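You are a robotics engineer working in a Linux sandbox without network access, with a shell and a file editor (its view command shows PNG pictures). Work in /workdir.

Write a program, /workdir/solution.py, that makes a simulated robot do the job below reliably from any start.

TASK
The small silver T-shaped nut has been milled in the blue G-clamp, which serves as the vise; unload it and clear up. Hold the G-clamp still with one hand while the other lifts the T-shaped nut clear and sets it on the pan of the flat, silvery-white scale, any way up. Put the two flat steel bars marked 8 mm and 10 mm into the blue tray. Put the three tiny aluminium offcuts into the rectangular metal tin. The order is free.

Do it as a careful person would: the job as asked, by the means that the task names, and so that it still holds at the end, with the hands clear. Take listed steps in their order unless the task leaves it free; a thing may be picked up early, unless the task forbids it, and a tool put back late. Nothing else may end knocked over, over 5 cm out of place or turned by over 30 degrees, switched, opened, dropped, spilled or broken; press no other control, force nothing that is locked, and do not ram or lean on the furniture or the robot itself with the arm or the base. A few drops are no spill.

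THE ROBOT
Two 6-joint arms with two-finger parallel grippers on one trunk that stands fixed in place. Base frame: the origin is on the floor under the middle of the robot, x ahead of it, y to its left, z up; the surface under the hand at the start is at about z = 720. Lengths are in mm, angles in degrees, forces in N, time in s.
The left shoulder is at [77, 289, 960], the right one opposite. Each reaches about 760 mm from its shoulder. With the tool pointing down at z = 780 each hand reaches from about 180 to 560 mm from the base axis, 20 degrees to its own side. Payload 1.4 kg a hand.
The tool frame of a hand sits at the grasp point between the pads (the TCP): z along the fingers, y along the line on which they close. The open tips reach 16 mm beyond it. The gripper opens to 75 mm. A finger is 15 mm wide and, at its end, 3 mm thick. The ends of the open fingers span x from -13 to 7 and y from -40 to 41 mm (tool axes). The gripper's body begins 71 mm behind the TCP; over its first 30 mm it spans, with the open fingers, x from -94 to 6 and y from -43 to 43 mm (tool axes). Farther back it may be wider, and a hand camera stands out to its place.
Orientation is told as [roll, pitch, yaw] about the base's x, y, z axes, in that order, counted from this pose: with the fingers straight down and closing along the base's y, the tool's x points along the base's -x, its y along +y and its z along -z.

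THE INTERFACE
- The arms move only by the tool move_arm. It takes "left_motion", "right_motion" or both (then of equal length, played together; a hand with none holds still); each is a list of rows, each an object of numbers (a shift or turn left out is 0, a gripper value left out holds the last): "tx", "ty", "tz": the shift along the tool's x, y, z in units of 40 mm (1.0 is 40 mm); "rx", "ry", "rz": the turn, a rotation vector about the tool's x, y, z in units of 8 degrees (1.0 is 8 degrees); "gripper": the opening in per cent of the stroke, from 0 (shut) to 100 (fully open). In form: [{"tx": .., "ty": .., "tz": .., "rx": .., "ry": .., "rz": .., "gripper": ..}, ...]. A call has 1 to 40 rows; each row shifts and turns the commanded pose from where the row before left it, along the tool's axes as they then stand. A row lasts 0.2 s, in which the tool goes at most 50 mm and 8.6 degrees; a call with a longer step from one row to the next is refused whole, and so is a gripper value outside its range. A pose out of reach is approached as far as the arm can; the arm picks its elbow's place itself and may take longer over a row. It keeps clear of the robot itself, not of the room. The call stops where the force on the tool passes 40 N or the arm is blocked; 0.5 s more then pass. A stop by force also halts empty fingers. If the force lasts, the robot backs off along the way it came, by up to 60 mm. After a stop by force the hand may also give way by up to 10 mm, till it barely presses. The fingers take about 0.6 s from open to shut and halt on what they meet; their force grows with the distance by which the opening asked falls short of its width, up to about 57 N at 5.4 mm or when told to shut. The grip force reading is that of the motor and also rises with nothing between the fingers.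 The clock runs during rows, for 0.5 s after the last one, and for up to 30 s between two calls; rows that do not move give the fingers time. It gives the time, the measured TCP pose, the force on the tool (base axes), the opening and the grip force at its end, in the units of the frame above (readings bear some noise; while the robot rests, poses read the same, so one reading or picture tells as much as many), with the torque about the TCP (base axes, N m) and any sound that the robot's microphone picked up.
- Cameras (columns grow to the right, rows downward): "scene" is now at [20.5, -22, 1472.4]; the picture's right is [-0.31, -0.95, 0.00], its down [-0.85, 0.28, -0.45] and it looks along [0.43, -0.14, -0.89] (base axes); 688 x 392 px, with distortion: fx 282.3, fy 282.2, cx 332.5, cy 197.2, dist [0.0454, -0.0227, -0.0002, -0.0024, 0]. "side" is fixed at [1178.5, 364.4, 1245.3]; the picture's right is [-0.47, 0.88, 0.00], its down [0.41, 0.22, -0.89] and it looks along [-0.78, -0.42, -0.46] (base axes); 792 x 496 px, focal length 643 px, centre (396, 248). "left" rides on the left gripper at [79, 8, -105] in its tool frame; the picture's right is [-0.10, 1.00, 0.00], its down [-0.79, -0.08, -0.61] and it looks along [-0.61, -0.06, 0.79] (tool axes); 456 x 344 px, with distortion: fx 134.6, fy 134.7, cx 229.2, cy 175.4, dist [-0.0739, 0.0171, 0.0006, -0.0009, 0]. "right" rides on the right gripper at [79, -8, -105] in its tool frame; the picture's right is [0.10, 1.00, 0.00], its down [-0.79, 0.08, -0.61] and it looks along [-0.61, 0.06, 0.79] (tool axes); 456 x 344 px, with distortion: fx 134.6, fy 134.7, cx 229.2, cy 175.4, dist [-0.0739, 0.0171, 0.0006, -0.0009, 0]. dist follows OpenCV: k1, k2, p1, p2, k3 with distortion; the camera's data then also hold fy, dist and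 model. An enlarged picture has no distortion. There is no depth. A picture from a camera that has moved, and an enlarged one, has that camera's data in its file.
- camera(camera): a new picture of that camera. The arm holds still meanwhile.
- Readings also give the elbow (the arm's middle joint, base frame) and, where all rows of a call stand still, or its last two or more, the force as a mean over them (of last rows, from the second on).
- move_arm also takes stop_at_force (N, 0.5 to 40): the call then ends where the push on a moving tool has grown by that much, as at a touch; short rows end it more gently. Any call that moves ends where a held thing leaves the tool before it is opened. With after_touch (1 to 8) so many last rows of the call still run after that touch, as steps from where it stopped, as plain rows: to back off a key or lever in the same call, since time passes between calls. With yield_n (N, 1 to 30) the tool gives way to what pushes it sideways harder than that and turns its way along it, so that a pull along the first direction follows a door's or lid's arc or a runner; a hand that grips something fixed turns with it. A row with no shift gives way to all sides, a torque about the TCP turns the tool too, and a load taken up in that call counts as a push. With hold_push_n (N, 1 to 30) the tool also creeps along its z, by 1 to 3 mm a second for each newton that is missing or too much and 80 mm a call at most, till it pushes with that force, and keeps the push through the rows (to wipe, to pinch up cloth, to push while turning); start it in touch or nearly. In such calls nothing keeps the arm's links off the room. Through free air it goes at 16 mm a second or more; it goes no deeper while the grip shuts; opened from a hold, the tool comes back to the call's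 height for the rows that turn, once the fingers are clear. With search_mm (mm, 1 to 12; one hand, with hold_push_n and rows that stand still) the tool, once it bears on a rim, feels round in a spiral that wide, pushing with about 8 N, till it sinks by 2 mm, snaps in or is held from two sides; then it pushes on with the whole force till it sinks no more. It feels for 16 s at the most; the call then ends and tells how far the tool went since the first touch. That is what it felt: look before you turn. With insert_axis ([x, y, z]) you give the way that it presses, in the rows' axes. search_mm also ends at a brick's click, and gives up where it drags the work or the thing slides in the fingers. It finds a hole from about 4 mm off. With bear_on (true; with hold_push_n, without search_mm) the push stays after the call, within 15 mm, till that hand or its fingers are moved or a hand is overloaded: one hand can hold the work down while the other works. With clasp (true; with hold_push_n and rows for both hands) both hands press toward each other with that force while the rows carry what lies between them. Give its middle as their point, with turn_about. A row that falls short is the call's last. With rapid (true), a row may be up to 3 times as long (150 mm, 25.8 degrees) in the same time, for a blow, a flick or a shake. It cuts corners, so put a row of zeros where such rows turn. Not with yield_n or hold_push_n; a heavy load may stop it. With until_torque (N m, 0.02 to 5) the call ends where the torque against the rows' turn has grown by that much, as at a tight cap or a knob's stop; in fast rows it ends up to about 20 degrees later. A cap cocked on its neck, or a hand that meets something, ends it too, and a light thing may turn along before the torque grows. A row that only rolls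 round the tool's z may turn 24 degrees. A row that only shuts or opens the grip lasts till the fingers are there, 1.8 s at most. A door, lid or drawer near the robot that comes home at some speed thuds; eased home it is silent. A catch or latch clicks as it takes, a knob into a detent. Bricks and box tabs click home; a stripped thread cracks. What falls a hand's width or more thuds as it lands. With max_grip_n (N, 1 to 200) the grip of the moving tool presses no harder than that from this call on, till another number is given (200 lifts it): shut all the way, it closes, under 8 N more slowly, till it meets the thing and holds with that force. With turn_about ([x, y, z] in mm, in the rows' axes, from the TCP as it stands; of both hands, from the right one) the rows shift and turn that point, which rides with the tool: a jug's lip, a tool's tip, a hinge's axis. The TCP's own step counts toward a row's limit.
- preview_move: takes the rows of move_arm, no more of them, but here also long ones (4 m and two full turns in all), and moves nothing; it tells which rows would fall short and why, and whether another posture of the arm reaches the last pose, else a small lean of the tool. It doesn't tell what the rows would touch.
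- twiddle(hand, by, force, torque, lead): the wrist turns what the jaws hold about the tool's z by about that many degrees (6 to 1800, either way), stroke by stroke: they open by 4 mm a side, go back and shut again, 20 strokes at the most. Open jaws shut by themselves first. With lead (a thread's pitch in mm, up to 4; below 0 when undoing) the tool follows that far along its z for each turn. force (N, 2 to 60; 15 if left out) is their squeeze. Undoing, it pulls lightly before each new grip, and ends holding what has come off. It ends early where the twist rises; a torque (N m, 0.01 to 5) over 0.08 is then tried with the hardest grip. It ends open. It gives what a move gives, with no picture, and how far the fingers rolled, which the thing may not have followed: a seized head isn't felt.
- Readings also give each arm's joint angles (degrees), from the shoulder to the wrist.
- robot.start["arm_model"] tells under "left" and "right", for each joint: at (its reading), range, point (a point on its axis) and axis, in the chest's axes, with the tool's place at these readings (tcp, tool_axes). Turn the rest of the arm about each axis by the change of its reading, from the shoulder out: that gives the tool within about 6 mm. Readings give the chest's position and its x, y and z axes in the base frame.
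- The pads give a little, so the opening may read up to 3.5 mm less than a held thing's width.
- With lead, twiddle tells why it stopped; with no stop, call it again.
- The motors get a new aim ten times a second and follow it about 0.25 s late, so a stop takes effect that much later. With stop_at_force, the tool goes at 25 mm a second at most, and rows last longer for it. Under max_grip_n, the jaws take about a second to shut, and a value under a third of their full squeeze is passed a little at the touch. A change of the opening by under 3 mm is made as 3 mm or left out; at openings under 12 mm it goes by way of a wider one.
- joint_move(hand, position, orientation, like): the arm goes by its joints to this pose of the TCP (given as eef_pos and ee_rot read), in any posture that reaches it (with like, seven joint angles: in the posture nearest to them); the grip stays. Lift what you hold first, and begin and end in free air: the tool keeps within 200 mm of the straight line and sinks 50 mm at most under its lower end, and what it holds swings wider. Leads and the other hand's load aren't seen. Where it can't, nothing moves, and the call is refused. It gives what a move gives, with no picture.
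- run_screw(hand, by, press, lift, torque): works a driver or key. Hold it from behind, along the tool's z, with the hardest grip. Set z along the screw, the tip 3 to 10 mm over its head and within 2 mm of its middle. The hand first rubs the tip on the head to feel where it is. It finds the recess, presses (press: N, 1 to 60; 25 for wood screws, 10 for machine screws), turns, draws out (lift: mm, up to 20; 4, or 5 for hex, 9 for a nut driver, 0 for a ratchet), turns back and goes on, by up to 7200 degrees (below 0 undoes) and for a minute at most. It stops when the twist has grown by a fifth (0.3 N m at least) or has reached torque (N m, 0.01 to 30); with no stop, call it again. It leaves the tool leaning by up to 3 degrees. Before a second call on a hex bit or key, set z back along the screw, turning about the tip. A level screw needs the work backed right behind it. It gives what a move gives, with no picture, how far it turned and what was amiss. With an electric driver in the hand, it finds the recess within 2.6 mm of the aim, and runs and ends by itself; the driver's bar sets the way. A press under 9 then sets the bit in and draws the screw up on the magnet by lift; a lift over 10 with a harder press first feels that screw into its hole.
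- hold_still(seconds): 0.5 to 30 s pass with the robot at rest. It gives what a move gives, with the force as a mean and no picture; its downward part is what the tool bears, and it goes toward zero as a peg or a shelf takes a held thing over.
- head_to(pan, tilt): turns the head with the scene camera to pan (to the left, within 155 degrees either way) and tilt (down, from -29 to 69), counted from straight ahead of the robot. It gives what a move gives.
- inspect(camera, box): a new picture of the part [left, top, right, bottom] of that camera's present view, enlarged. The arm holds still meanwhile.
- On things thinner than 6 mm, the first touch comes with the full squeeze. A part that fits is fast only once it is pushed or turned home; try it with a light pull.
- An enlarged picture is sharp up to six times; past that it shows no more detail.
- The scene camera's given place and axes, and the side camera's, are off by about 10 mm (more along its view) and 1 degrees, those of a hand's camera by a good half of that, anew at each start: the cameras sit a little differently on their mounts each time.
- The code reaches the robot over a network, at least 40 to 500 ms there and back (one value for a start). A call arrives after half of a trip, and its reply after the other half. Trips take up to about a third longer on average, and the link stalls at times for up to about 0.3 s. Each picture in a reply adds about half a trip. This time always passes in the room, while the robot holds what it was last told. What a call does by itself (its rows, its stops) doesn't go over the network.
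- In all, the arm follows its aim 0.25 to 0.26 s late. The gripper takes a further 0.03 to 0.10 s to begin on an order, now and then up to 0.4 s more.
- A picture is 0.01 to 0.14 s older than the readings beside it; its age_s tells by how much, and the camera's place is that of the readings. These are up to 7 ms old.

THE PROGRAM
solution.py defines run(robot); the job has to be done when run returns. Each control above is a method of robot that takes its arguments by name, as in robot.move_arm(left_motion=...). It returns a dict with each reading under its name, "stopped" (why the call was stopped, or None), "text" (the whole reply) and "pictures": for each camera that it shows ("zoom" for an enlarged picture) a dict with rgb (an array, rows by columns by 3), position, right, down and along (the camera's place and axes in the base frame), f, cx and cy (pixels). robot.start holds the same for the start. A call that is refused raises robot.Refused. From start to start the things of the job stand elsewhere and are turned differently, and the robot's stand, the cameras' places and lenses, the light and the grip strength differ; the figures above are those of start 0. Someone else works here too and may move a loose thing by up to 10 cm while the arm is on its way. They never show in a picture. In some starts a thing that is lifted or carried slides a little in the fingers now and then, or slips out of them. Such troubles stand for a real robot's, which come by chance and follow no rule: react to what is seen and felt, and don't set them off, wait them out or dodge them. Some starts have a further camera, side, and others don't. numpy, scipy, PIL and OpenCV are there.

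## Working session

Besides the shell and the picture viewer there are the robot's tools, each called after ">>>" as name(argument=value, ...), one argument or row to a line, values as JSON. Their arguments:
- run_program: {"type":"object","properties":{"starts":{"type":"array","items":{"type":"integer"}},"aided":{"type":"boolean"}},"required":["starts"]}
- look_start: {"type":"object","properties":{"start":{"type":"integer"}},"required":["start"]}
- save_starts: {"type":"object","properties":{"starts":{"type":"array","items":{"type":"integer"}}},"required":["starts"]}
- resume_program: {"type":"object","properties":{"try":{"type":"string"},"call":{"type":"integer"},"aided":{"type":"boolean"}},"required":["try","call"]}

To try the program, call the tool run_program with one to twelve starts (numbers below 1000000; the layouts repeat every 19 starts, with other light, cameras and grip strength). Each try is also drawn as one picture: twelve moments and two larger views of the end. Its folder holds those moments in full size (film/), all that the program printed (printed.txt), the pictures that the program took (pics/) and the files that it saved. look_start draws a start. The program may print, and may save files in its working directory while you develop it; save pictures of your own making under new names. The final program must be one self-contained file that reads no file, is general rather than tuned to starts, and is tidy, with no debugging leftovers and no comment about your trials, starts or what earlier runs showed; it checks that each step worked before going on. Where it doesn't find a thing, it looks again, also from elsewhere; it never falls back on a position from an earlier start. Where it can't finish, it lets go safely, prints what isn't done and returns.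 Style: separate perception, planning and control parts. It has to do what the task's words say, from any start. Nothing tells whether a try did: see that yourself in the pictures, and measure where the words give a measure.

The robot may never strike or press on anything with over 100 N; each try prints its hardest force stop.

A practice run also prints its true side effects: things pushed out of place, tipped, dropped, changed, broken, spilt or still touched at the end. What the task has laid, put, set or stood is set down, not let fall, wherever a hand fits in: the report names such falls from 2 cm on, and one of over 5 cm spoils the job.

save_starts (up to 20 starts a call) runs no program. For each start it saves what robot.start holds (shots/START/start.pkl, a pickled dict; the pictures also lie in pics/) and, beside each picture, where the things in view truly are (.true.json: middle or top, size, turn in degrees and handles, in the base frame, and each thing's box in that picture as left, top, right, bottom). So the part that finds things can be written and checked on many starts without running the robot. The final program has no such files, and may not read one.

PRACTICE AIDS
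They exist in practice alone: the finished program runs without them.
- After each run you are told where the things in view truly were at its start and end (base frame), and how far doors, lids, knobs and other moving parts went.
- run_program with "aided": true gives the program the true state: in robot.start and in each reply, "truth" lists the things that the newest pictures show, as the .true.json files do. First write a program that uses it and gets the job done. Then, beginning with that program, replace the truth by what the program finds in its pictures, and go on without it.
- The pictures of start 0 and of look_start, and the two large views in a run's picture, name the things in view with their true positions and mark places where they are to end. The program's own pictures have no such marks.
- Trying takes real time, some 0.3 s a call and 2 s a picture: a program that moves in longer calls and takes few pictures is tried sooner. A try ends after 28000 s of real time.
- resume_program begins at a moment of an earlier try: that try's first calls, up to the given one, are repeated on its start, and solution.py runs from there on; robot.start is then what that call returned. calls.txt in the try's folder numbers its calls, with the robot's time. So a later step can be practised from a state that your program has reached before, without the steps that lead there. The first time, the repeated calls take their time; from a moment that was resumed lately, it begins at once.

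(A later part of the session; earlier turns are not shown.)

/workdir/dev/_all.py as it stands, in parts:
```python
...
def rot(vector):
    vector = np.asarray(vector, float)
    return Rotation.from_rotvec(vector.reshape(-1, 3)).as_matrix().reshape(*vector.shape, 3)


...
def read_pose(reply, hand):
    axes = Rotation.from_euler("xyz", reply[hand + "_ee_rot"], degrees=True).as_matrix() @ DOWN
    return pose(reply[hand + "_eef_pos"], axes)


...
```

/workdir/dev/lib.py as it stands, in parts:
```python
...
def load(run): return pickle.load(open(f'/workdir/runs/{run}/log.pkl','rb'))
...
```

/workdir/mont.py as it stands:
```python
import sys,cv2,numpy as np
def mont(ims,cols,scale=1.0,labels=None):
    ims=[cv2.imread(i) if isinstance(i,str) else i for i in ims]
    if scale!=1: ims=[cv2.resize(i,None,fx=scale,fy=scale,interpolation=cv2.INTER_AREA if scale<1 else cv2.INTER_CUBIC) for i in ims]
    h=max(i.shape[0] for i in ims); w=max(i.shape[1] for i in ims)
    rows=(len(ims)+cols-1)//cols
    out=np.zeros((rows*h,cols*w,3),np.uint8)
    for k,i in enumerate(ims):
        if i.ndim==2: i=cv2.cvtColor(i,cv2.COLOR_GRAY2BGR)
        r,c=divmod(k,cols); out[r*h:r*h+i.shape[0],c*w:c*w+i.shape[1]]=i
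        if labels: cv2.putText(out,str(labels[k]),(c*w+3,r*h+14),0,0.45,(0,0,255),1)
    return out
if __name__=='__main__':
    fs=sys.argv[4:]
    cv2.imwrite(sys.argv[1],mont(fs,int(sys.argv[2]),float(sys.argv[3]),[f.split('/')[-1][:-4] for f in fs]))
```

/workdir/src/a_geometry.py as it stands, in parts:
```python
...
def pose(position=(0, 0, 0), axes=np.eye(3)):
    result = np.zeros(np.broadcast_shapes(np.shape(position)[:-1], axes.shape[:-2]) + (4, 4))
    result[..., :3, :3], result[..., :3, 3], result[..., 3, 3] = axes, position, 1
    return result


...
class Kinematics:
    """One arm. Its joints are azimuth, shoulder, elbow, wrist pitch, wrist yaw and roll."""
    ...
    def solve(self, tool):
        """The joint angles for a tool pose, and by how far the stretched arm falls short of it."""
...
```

```bash
cd /workdir && cat runs/011_start0/dbg.txt | cut -c1-160
```

```text
l 165 55 3 z884 0,2 0,2 0,2 1,2 1,2 1,2  F [-13.  -8.  -8.  -8.  -8.  -7.]
l 165 55 12 z884 0,4 0,4 0,4 0,4 0,4 0,4  F [-9. -6. -8. -6. -7. -6.]
l 165 45 3 z888 -4,-1 -1,3 -1,3 -1,3 -1,3 -1,3  F [-12.  -8.  -7.  -7.  -7.  -6.]
l 165 45 12 z888 1,4 1,4 1,4 1,4 1,4 1,4  F [-10.  -8.  -8.  -8.  -8.  -6.]
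l 165 38 3 z890 0,2 0,2 0,2 0,2 0,2 1,2  F [-14. -10. -10. -10. -10. -10.]
l 165 38 12 z890 1,4 1,4 1,4 1,4 1,4 1,4  F [-14.  -9.  -8.  -8.  -9.  -8.]
l 165 33 3 z891 2,6 0,4 0,4 0,4 0,4 0,4  F [-14. -11. -12. -11. -10. -10.]
l 165 33 12 z891 0,3 0,4 0,4 0,4 1,4 1,4  F [-12. -11. -11. -10.   1.  -5.]
l 165 28 3 z892 1,4 -1,2 -1,2 -1,2 -1,2 -1,2  F [-12. -10. -11. -10. -10.  -9.]
l 165 28 12 z892 -1,2 1,5 1,5 1,5 1,5 1,5  F [-12.  -8.  -8.  -7.  -8.  -6.]
l 135 55 3 z845 1,4 2,5 2,6 2,6 2,6 2,6  F [-13. -11.  -9.  -9.  -8.  -8.]
l 135 55 12 z845 0,6 1,6 1,6 1,6 1,6 1,6  F [-11.  -8.  -8.  -8.  -7.  -7.]
l 135 45 3 z847 -2,2 1,8 1,8 1,8 1,8 1,8  F [-16.  -8.  -8.  -8.  -8.  -8.]
l 135 45 12 z847 1,6 1,7 1,7 1,7 1,7 1,7  F [-11.  -9.  -9.  -9.  -9.  -9.]
l 135 38 3 z848 3,8 1,6 1,6 1,6 1,6 1,6  F [-16. -11. -12. -12. -10. -10.]
l 135 38 12 z848 2,7 2,7 2,7 2,7 2,7 2,7  F [-14.  -9. -10.  -9.  -9. -10.]
l 135 33 3 z848 2,8 1,5 1,5 1,5 1,5 1,5  F [-16. -12. -13. -12. -12. -12.]
l 135 33 12 z848 -1,3 0,5 0,5 0,5 0,5 0,5  F [-14. -12. -12. -12. -12. -11.]
l 135 28 3 z848 1,8 1,12 1,12 1,12 1,12 1,12  F [-15. -15. -14. -14. -13. -14.]
l 135 28 12 z848 -1,3 1,7 1,7 1,7 1,7 2,7  F [-14.  -9.  -8.  -8.  -8.  -8.]
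r 165 55 3 z884 1,3 1,4 1,4 1,4 1,4 1,4  F [-12.  -5.  -5.  -5.  -5.  -5.]
r 165 55 12 z884 1,4 1,4 1,4 1,4 1,4 1,4  F [-9. -7. -7. -7. -7. -6.]
r 165 45 3 z888 0,2 0,3 1,3 1,3 1,3 1,3  F [-13. -10. -10.  -9. -10. -10.]
r 165 45 12 z888 0,5 1,5 1,5 1,5 1,5 1,5  F [-15.  -8.  -7.  -8.  -7.  -7.]
r 165 38 3 z890 3,7 2,8 2,8 2,8 2,8 2,8  F [ -8. -13. -13. -13. -13. -12.]
r 165 38 12 z890 1,4 1,4 1,4 1,4 2,4 2,4  F [-13.  -8.  -8.  -8.  -8.  -8.]
r 165 33 3 z891 1,6 0,8 0,8 0,8 0,8 0,8  F [-14. -13. -13. -13. -12. -12.]
r 165 33 12 z891 0,1 0,2 1,2 1,3 1,3 1,3  F [-13. -11. -11.  -9. -10. -10.]
r 165 28 3 z892 3,7 1,9 1,9 1,9 1,9 1,9  F [-11. -12. -12. -11. -11. -11.]
r 165 28 12 z892 0,4 1,4 1,4 1,4 1,4 1,4  F [-13. -10.  -9.  -9.  -9.  -9.]
r 135 55 3 z845 -1,5 -1,6 -1,6 -1,6 -1,6 -1,6  F [-12.  -9.  -8.  -8.  -7.  -8.]
r 135 55 12 z845 0,7 0,7 0,7 0,7 0,7 0,7  F [-12.  -7.  -6.  -8.  -7.  -7.]
r 135 45 3 z847 -1,1 0,1 0,2 0,2 0,2 0,2  F [-18. -11. -12. -12. -10. -10.]
r 135 45 12 z847 1,7 1,7 1,7 1,7 1,7 1,7  F [-11.  -9.  -9.  -8.  -8.  -9.]
r 135 38 3 z848 2,8 1,6 1,6 1,6 1,6 1,7  F [-18. -12. -12. -12. -12. -12.]
r 135 38 12 z848 1,5 1,5 1,5 1,5 1,5 1,6  F [-14. -12. -12. -11. -11. -11.]
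r 135 33 3 z848 4,8 3,10 3,10 3,10 3,10 3,10  F [ -6. -14. -14. -13. -13. -14.]
r 135 33 12 z848 1,5 1,5 1,5 1,5 1,5 1,5  F [-15. -12. -12. -11. -11. -10.]
r 135 28 3 z848 1,12 -1,7 1,10 1,10 1,10 1,10  F [-15. -15. -13. -12. -11. -12.]
r 135 28 12 z848 3,10 3,11 3,11 3,11 3,11 3,11  F [-15. -12. -12. -12. -12. -11.]
```

```bash
cd /workdir && cat > solution.py <<'E'
import numpy as np


def run(robot):
    r=robot.start
    for k in range(16):
        print(r['time_s'],r['right_eef_pos'],r['right_joint angles'],r['right_wrist_force'])
        r=robot.hold_still(seconds=0.5)
E
```

```text
(no output)
```

>>> resume_program(
  try="010_start0",
  call=109,
  aided=true,
)

```text
start 0: the program ran to its end; ended at 237 s after 16 calls; force stops 0; side effects: none; picture: runs/012_start0/film.png
truly, at the start (base frame, mm): g clamp middle [550.0, -82.0, 733.0], turned 0.0 degrees; t-slot nut middle [602.0, -95.0, 729.0], turned -90.0 degrees; parts scale pan top [510.0, -414.0, 738.0], turned 0.0 degrees; steel parallel middle [402.0, 53.0, 725.0], turned -115.0 degrees; hardware tray middle [460.0, -247.0, 735.0], turned 0.0 degrees; steel parallel middle [597.0, -236.0, 724.0], turned -91.0 degrees; aluminium offcut middle [643.0, 269.0, 726.0], turned -75.0 degrees; offcut tin middle [539.0, 296.0, 745.0], turned 100.0 degrees; aluminium offcut middle [547.0, 82.0, 726.0], turned -79.0 degrees; aluminium offcut middle [591.0, 15.0, 726.0], turned 165.0 degrees; parts scale middle [510.0, -432.0, 729.0], turned 0.0 degrees; spanner middle [710.0, -182.0, 725.0], turned -78.0 degrees; parts scale tare button middle [565.0, -518.0, 739.0], slid to -0.0 (shut 0.0, open 2.0)
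truly, at the end (base frame, mm): g clamp middle [550.0, -82.0, 733.0], turned 0.0 degrees; t-slot nut middle [602.0, -95.0, 729.0], turned -90.0 degrees; parts scale pan top [510.0, -414.0, 738.0], turned 0.0 degrees; steel parallel middle [402.0, 53.0, 725.0], turned -115.0 degrees; hardware tray middle [460.0, -247.0, 735.0], turned 0.0 degrees; steel parallel middle [597.0, -236.0, 724.0], turned -91.0 degrees; aluminium offcut middle [547.0, 260.0, 730.0], turned -164.0 degrees; offcut tin middle [539.0, 296.0, 745.0], turned 100.0 degrees; aluminium offcut middle [537.0, 295.0, 730.0], turned -92.0 degrees; aluminium offcut middle [534.0, 335.0, 730.0], turned -101.0 degrees; spanner middle [710.0, -182.0, 725.0], turned -78.0 degrees; parts scale middle [510.0, -432.0, 729.0], turned 0.0 degrees; chip brush middle [850.0, -202.0, 728.0], turned -98.0 degrees; parts scale tare button middle [565.0, -518.0, 739.0], slid to -0.0 (shut 0.0, open 2.0)
truly, parts that move: parts scale tare button slides from 0 (shut) to 2 (open) mm: -0 at the start, -0 to -0 on the way, -0 at the end
214.7 [590.0, -241.2, 807.9] [3.9, 71.5, 0.0, 30.4, 73.8, 68.0, -79.0] [-5.5, -0.4, -1.3]
216.1 [593.4, -241.1, 812.1] [3.9, 71.6, 0.0, 29.1, 74.1, 68.0, -79.0] [-7.5, -0.2, 0.4]
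217.4 [593.4, -241.1, 812.1] [3.9, 71.6, 0.0, 29.1, 74.1, 68.0, -79.0] [-7.4, -1.0, 0.3]
218.9 [593.5, -241.0, 812.1] [3.9, 71.7, 0.0, 29.1, 74.1, 68.0, -79.0] [-6.5, -0.9, 0.1]
220.2 [593.5, -241.0, 812.1] [3.9, 71.7, 0.0, 29.1, 74.1, 68.0, -79.0] [-7.3, -0.6, 0.6]
221.6 [593.5, -240.9, 812.1] [3.9, 71.7, 0.0, 29.1, 74.1, 68.0, -79.0] [-6.8, -0.6, 0.3]
223.0 [593.5, -240.9, 812.1] [3.9, 71.7, 0.0, 29.1, 74.1, 68.0, -79.0] [-6.7, -0.4, -0.8]
224.4 [593.5, -240.8, 812.1] [3.9, 71.7, 0.0, 29.0, 74.1, 68.0, -79.0] [-6.4, -1.0, -0.4]
225.8 [593.6, -240.7, 812.1] [3.9, 71.7, 0.0, 29.0, 74.1, 68.0, -79.0] [-7.0, 0.0, 0.2]
227.2 [593.6, -240.7, 812.0] [3.9, 71.7, 0.0, 29.0, 74.1, 68.0, -79.0] [-5.8, -0.5, -0.2]
228.6 [593.6, -240.7, 812.0] [4.0, 71.7, 0.0, 29.0, 74.1, 68.0, -79.0] [-6.7, -0.4, 0.4]
230.0 [593.6, -240.6, 812.0] [4.0, 71.7, 0.0, 29.0, 74.1, 68.0, -79.0] [-5.5, -0.6, -0.3]
231.4 [593.6, -240.6, 812.0] [4.0, 71.7, 0.0, 29.0, 74.1, 68.0, -79.0] [-5.8, 0.2, 0.5]
232.8 [593.7, -240.4, 812.1] [4.0, 71.7, 0.0, 29.0, 74.1, 68.0, -79.0] [-5.5, 0.1, 0.4]
234.2 [593.7, -240.4, 812.0] [4.0, 71.7, 0.0, 29.0, 74.1, 68.0, -79.0] [-6.5, -1.5, 0.2]
235.7 [593.7, -240.3, 812.0] [4.0, 71.8, 0.0, 28.9, 74.1, 68.0, -79.0] [-5.4, 0.2, -0.4]
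```

```bash
cd /workdir && python3 - <<'E'
import sys;sys.path.insert(0,'dev')
from lib import *
L=load('010_start0');h='right';K=Kinematics(L[0][2]['chest position'],h);C=read_pose(L[1][2],h)
for i,(n,k,r) in enumerate(L[:116]):
    if n=='move_arm' and h+'_motion' in k:
        for j,row in enumerate(k[h+'_motion']):
            C=C@pose(40*np.array([row.get(x,0) for x in('tx','ty','tz')]),rot(radians(8)*np.array([row.get(x,0) for x in('rx','ry','rz')])))
            if i>109 or (i==109 and j>20): print(i,degrees(K.solve(C)[0]),C[:3,3])
        if i>=109: print(r['time_s'],r['right_eef_pos'],r['right_joint angles'],r['right_wrist_force'],r['text'][:100] if r['stopped'] else '')
print(L[112][1]); print(L[112][2]['text'][-700:])
print([(j['range']) for j in L[0][2]['arm_model']['right']['joints']] if 'joints' in L[0][2]['arm_model']['right'] else L[0][2]['arm_model']['right'])
E
```

```text
109 [-14.68  58.96  45.63  71.96  17.91 -63.5 ] [ 540.89 -411.87  847.42]
109 [-11.64  61.27  42.7   72.45  18.63 -66.1 ] [ 553.92 -386.45  840.91]
109 [ -8.62  63.27  40.32  72.7   19.35 -68.62] [ 564.58 -359.89  834.48]
109 [ -5.65  65.43  37.6   73.13  20.05 -71.14] [ 573.76 -332.84  828.09]
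109 [ -2.7   67.53  34.96  73.55  20.75 -73.63] [ 581.   -305.14  821.75]
109 [  0.21  69.54  32.46  73.91  21.45 -76.09] [ 586.27 -277.04  815.49]
109 [  2.81  71.49  29.92  74.39  22.06 -78.28] [ 589.6  -251.48  809.89]
109 [  4.09  72.95  27.66  75.15  22.36 -79.4 ] [ 591.25 -238.7   807.09]
214.7 [590.1, -241.3, 807.8] [3.9, 71.5, 0.0, 30.4, 73.8, 68.0, -79.0] [-6.6, -0.7, -1.6] 
112 [  4.07  72.99  29.64  72.85  22.25 -79.28] [ 592.77 -239.11  798.08]
112 [  4.02  74.11  29.57  71.57  22.37 -79.38] [ 595.36 -239.04  788.56]
112 [  3.96  75.53  29.15  70.32  22.5  -79.49] [ 598.23 -238.98  777.98]
112 [  3.92  76.97  28.43  69.36  22.62 -79.59] [ 600.81 -238.92  768.46]
112 [  3.89  77.75  27.94  68.95  22.67 -79.63] [ 602.09 -238.9   763.7 ]
218.8 [598.5, -240.9, 762.0] [3.8, 78.5, 0.0, 26.7, 70.5, 67.7, -79.4] [-37.3, -1.6, 1.2] 
115 [  3.89  77.75  27.94  68.95  22.67 -79.63] [ 602.09 -238.9   763.7 ]
222.3 [590.7, -241.8, 750.0] [3.8, 79.0, 0.0, 28.4, 70.2, 67.8, -79.4] [10.7, 0.5, -1.9] 
{'right_motion': [{'tx': 0.09300290513674128, 'ty': -0.03804201696657117, 'tz': 0.20524226325939027, 'rx': 0.03505155483867249, 'ry': 0.006834451439292829, 'rz': 0.0042435916063754}, {'tx': 0.08440258115731111, 'ty': -0.06250502586507878, 'tz': 0.22318343401725257, 'rx': 0.025823547549532415, 'ry': -0.019180174838992568, 'rz': -0.017627564217074558}, {'tx': 0.09474842646509814, 'ty': -0.06819208505546329, 'tz': 0.24793777804311218, 'rx': 0.028709724268722054, 'ry': -0.021288497540368264, 'rz': -0.01958190483198862}, {'tx': 0.08622135597314369, 'ty': -0.06011343261795617, 'tz': 0.2230892374532374, 'rx': 0.025853712120285734, 'ry': -0.01913902476047139, 'rz': -0.017620488672776345}, {'tx': 0.043523746373166715, 'ty': -0.02949465478230593, 'tz': 0.11151835038916431, 'rx': 0.012932096873113351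, 'ry': -0.00956215866859564, 'rz': -0.008809284115773962}]}
.1, 90.2]
left_wrist_force: [0.1, 2.2, 0.2]
left_ft_torque: [0.01, 0.01, 0.0]
left_opening: 74.8
left_grasp_force: 0.1
left_joint angles: [-89.8, 4.2, 0.0, 96.3, 79.6, 89.7, 0.4]
left_elbow: [60.0, 339.0, 1223.0]
right_eef_pos: [598.5, -240.9, 762.0]
right_ee_rot: [-0.2, -22.7, 84.1]
right_wrist_force: [-37.3, -1.6, 1.2]
right_ft_torque: [-0.04, -0.09, -0.04]
right_opening: 58.0
right_grasp_force: 0.0
right_joint angles: [3.8, 78.5, 0.0, 26.7, 70.5, 67.7, -79.4]
right_elbow: [338.2, -281.0, 1012.8]
right joints allow a turn about the tool's z of: [0.0, -30.0]
chest position: [-0.1, -0.0, 960.0]
chest axes: [[1.0, 0.0, 0.0001], [0.0, 1.0, 0.0], [-0.0001, 0.0, 1.0]]
head pan, tilt: [0.0, 58.0]
{'at': [17.17, 14.88, 0.0, 91.79, 72.77, 89.6, 17.37], 'range': [[-148.0, 173.0], [-88.0, 118.0], [0.0, 0.0], [2.0, 175.0], [-88.0, 88.0], [2.0, 178.0], [-118.0, 118.0]], 'point': [[60.0, -300.0, -40.9], [79.1, -294.1, 0.0], [79.1, -294.1, 0.0], [143.9, -274.1, 255.1], [384.6, -199.7, 242.3], [423.0, -187.8, 168.7], [385.5, -199.2, 133.0]], 'axis': [[0.0, 0.0, 1.0], [-0.2952, 0.9554, 0.0], [0.0, 0.0, 0.0], [-0.2952, 0.9554, 0.0], [-0.2952, 0.9554, 0.0], [-0.9554, -0.2952, -0.0098], [0.0073, 0.0096, -0.9999]], 'slides': [False, False, False, False, False, False, False], 'tcp': [342.5, -197.8, 1.7], 'tool_axes': [[-1.0, 0.0035, -0.0072], [0.0034, 0.9999, 0.0096], [0.0073, 0.0096, -0.9999]]}
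```

>>> resume_program(
  try="010_start0",
  call=112,
  aided=true,
)

```text
start 0: the program ran to its end; ended at 242 s after 16 calls; force stops 0; side effects: none; picture: runs/013_start0/film.png
truly, at the start (base frame, mm): g clamp middle [550.0, -82.0, 733.0], turned 0.0 degrees; t-slot nut middle [602.0, -95.0, 729.0], turned -90.0 degrees; parts scale pan top [510.0, -414.0, 738.0], turned 0.0 degrees; steel parallel middle [402.0, 53.0, 725.0], turned -115.0 degrees; hardware tray middle [460.0, -247.0, 735.0], turned 0.0 degrees; steel parallel middle [597.0, -236.0, 724.0], turned -91.0 degrees; aluminium offcut middle [643.0, 269.0, 726.0], turned -75.0 degrees; offcut tin middle [539.0, 296.0, 745.0], turned 100.0 degrees; aluminium offcut middle [547.0, 82.0, 726.0], turned -79.0 degrees; aluminium offcut middle [591.0, 15.0, 726.0], turned 165.0 degrees; parts scale middle [510.0, -432.0, 729.0], turned 0.0 degrees; spanner middle [710.0, -182.0, 725.0], turned -78.0 degrees; parts scale tare button middle [565.0, -518.0, 739.0], slid to -0.0 (shut 0.0, open 2.0)
truly, at the end (base frame, mm): g clamp middle [550.0, -82.0, 733.0], turned 0.0 degrees; t-slot nut middle [602.0, -95.0, 729.0], turned -90.0 degrees; parts scale pan top [510.0, -414.0, 738.0], turned 0.0 degrees; steel parallel middle [402.0, 53.0, 725.0], turned -115.0 degrees; hardware tray middle [460.0, -247.0, 735.0], turned 0.0 degrees; steel parallel middle [597.0, -236.0, 724.0], turned -91.0 degrees; aluminium offcut middle [547.0, 260.0, 730.0], turned -164.0 degrees; offcut tin middle [539.0, 296.0, 745.0], turned 100.0 degrees; aluminium offcut middle [537.0, 295.0, 730.0], turned -92.0 degrees; aluminium offcut middle [534.0, 335.0, 730.0], turned -101.0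 degrees; spanner middle [710.0, -182.0, 725.0], turned -78.0 degrees; parts scale middle [510.0, -432.0, 729.0], turned 0.0 degrees; chip brush middle [850.0, -202.0, 728.0], turned -98.0 degrees; parts scale tare button middle [565.0, -518.0, 739.0], slid to -0.0 (shut 0.0, open 2.0)
truly, parts that move: parts scale tare button slides from 0 (shut) to 2 (open) mm: -0 at the start, -0 to -0 on the way, -0 at the end
218.8 [598.2, -240.8, 761.8] [3.8, 78.5, 0.0, 26.7, 70.5, 67.7, -79.4] [-36.5, -1.1, 1.3]
220.6 [593.9, -241.8, 751.3] [3.8, 79.8, 0.0, 26.5, 70.7, 67.8, -79.4] [10.6, 0.7, -1.2]
222.0 [593.8, -241.8, 751.3] [3.8, 79.8, 0.0, 26.5, 70.7, 67.8, -79.4] [10.8, 0.7, -0.6]
223.3 [593.8, -241.8, 751.3] [3.8, 79.8, 0.0, 26.5, 70.7, 67.8, -79.4] [10.9, 0.2, -1.0]
224.8 [593.7, -241.8, 751.3] [3.8, 79.7, 0.0, 26.6, 70.7, 67.8, -79.4] [10.4, 0.3, -0.7]
226.1 [593.7, -241.8, 751.3] [3.8, 79.7, 0.0, 26.6, 70.7, 67.8, -79.4] [10.5, 0.2, -1.1]
227.5 [593.7, -241.8, 751.3] [3.8, 79.7, 0.0, 26.6, 70.6, 67.8, -79.4] [10.2, 0.4, -2.2]
228.8 [593.6, -241.8, 751.3] [3.8, 79.7, 0.0, 26.7, 70.6, 67.8, -79.4] [10.2, -0.3, -1.8]
230.2 [593.5, -241.8, 751.3] [3.8, 79.7, 0.0, 26.7, 70.6, 67.8, -79.4] [9.2, 0.7, -1.3]
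231.6 [593.5, -241.8, 751.3] [3.8, 79.7, 0.0, 26.7, 70.6, 67.8, -79.4] [10.0, 0.2, -1.7]
233.1 [593.4, -241.8, 751.3] [3.8, 79.6, 0.0, 26.8, 70.6, 67.8, -79.4] [8.8, 0.3, -1.1]
234.5 [593.5, -241.7, 751.3] [3.8, 79.6, 0.0, 26.8, 70.6, 67.8, -79.4] [8.8, 0.2, -2.0]
235.9 [593.5, -241.7, 751.3] [3.8, 79.6, 0.0, 26.8, 70.6, 67.8, -79.4] [8.3, 0.7, -2.0]
237.3 [593.4, -241.7, 751.4] [3.8, 79.6, 0.0, 26.8, 70.6, 67.8, -79.4] [8.8, 0.6, -1.1]
238.7 [593.4, -241.7, 751.4] [3.8, 79.6, 0.0, 26.9, 70.6, 67.8, -79.4] [8.3, 0.7, -1.2]
240.1 [593.3, -241.7, 751.4] [3.8, 79.6, 0.0, 26.9, 70.6, 67.8, -79.4] [9.6, 0.7, -1.0]
```

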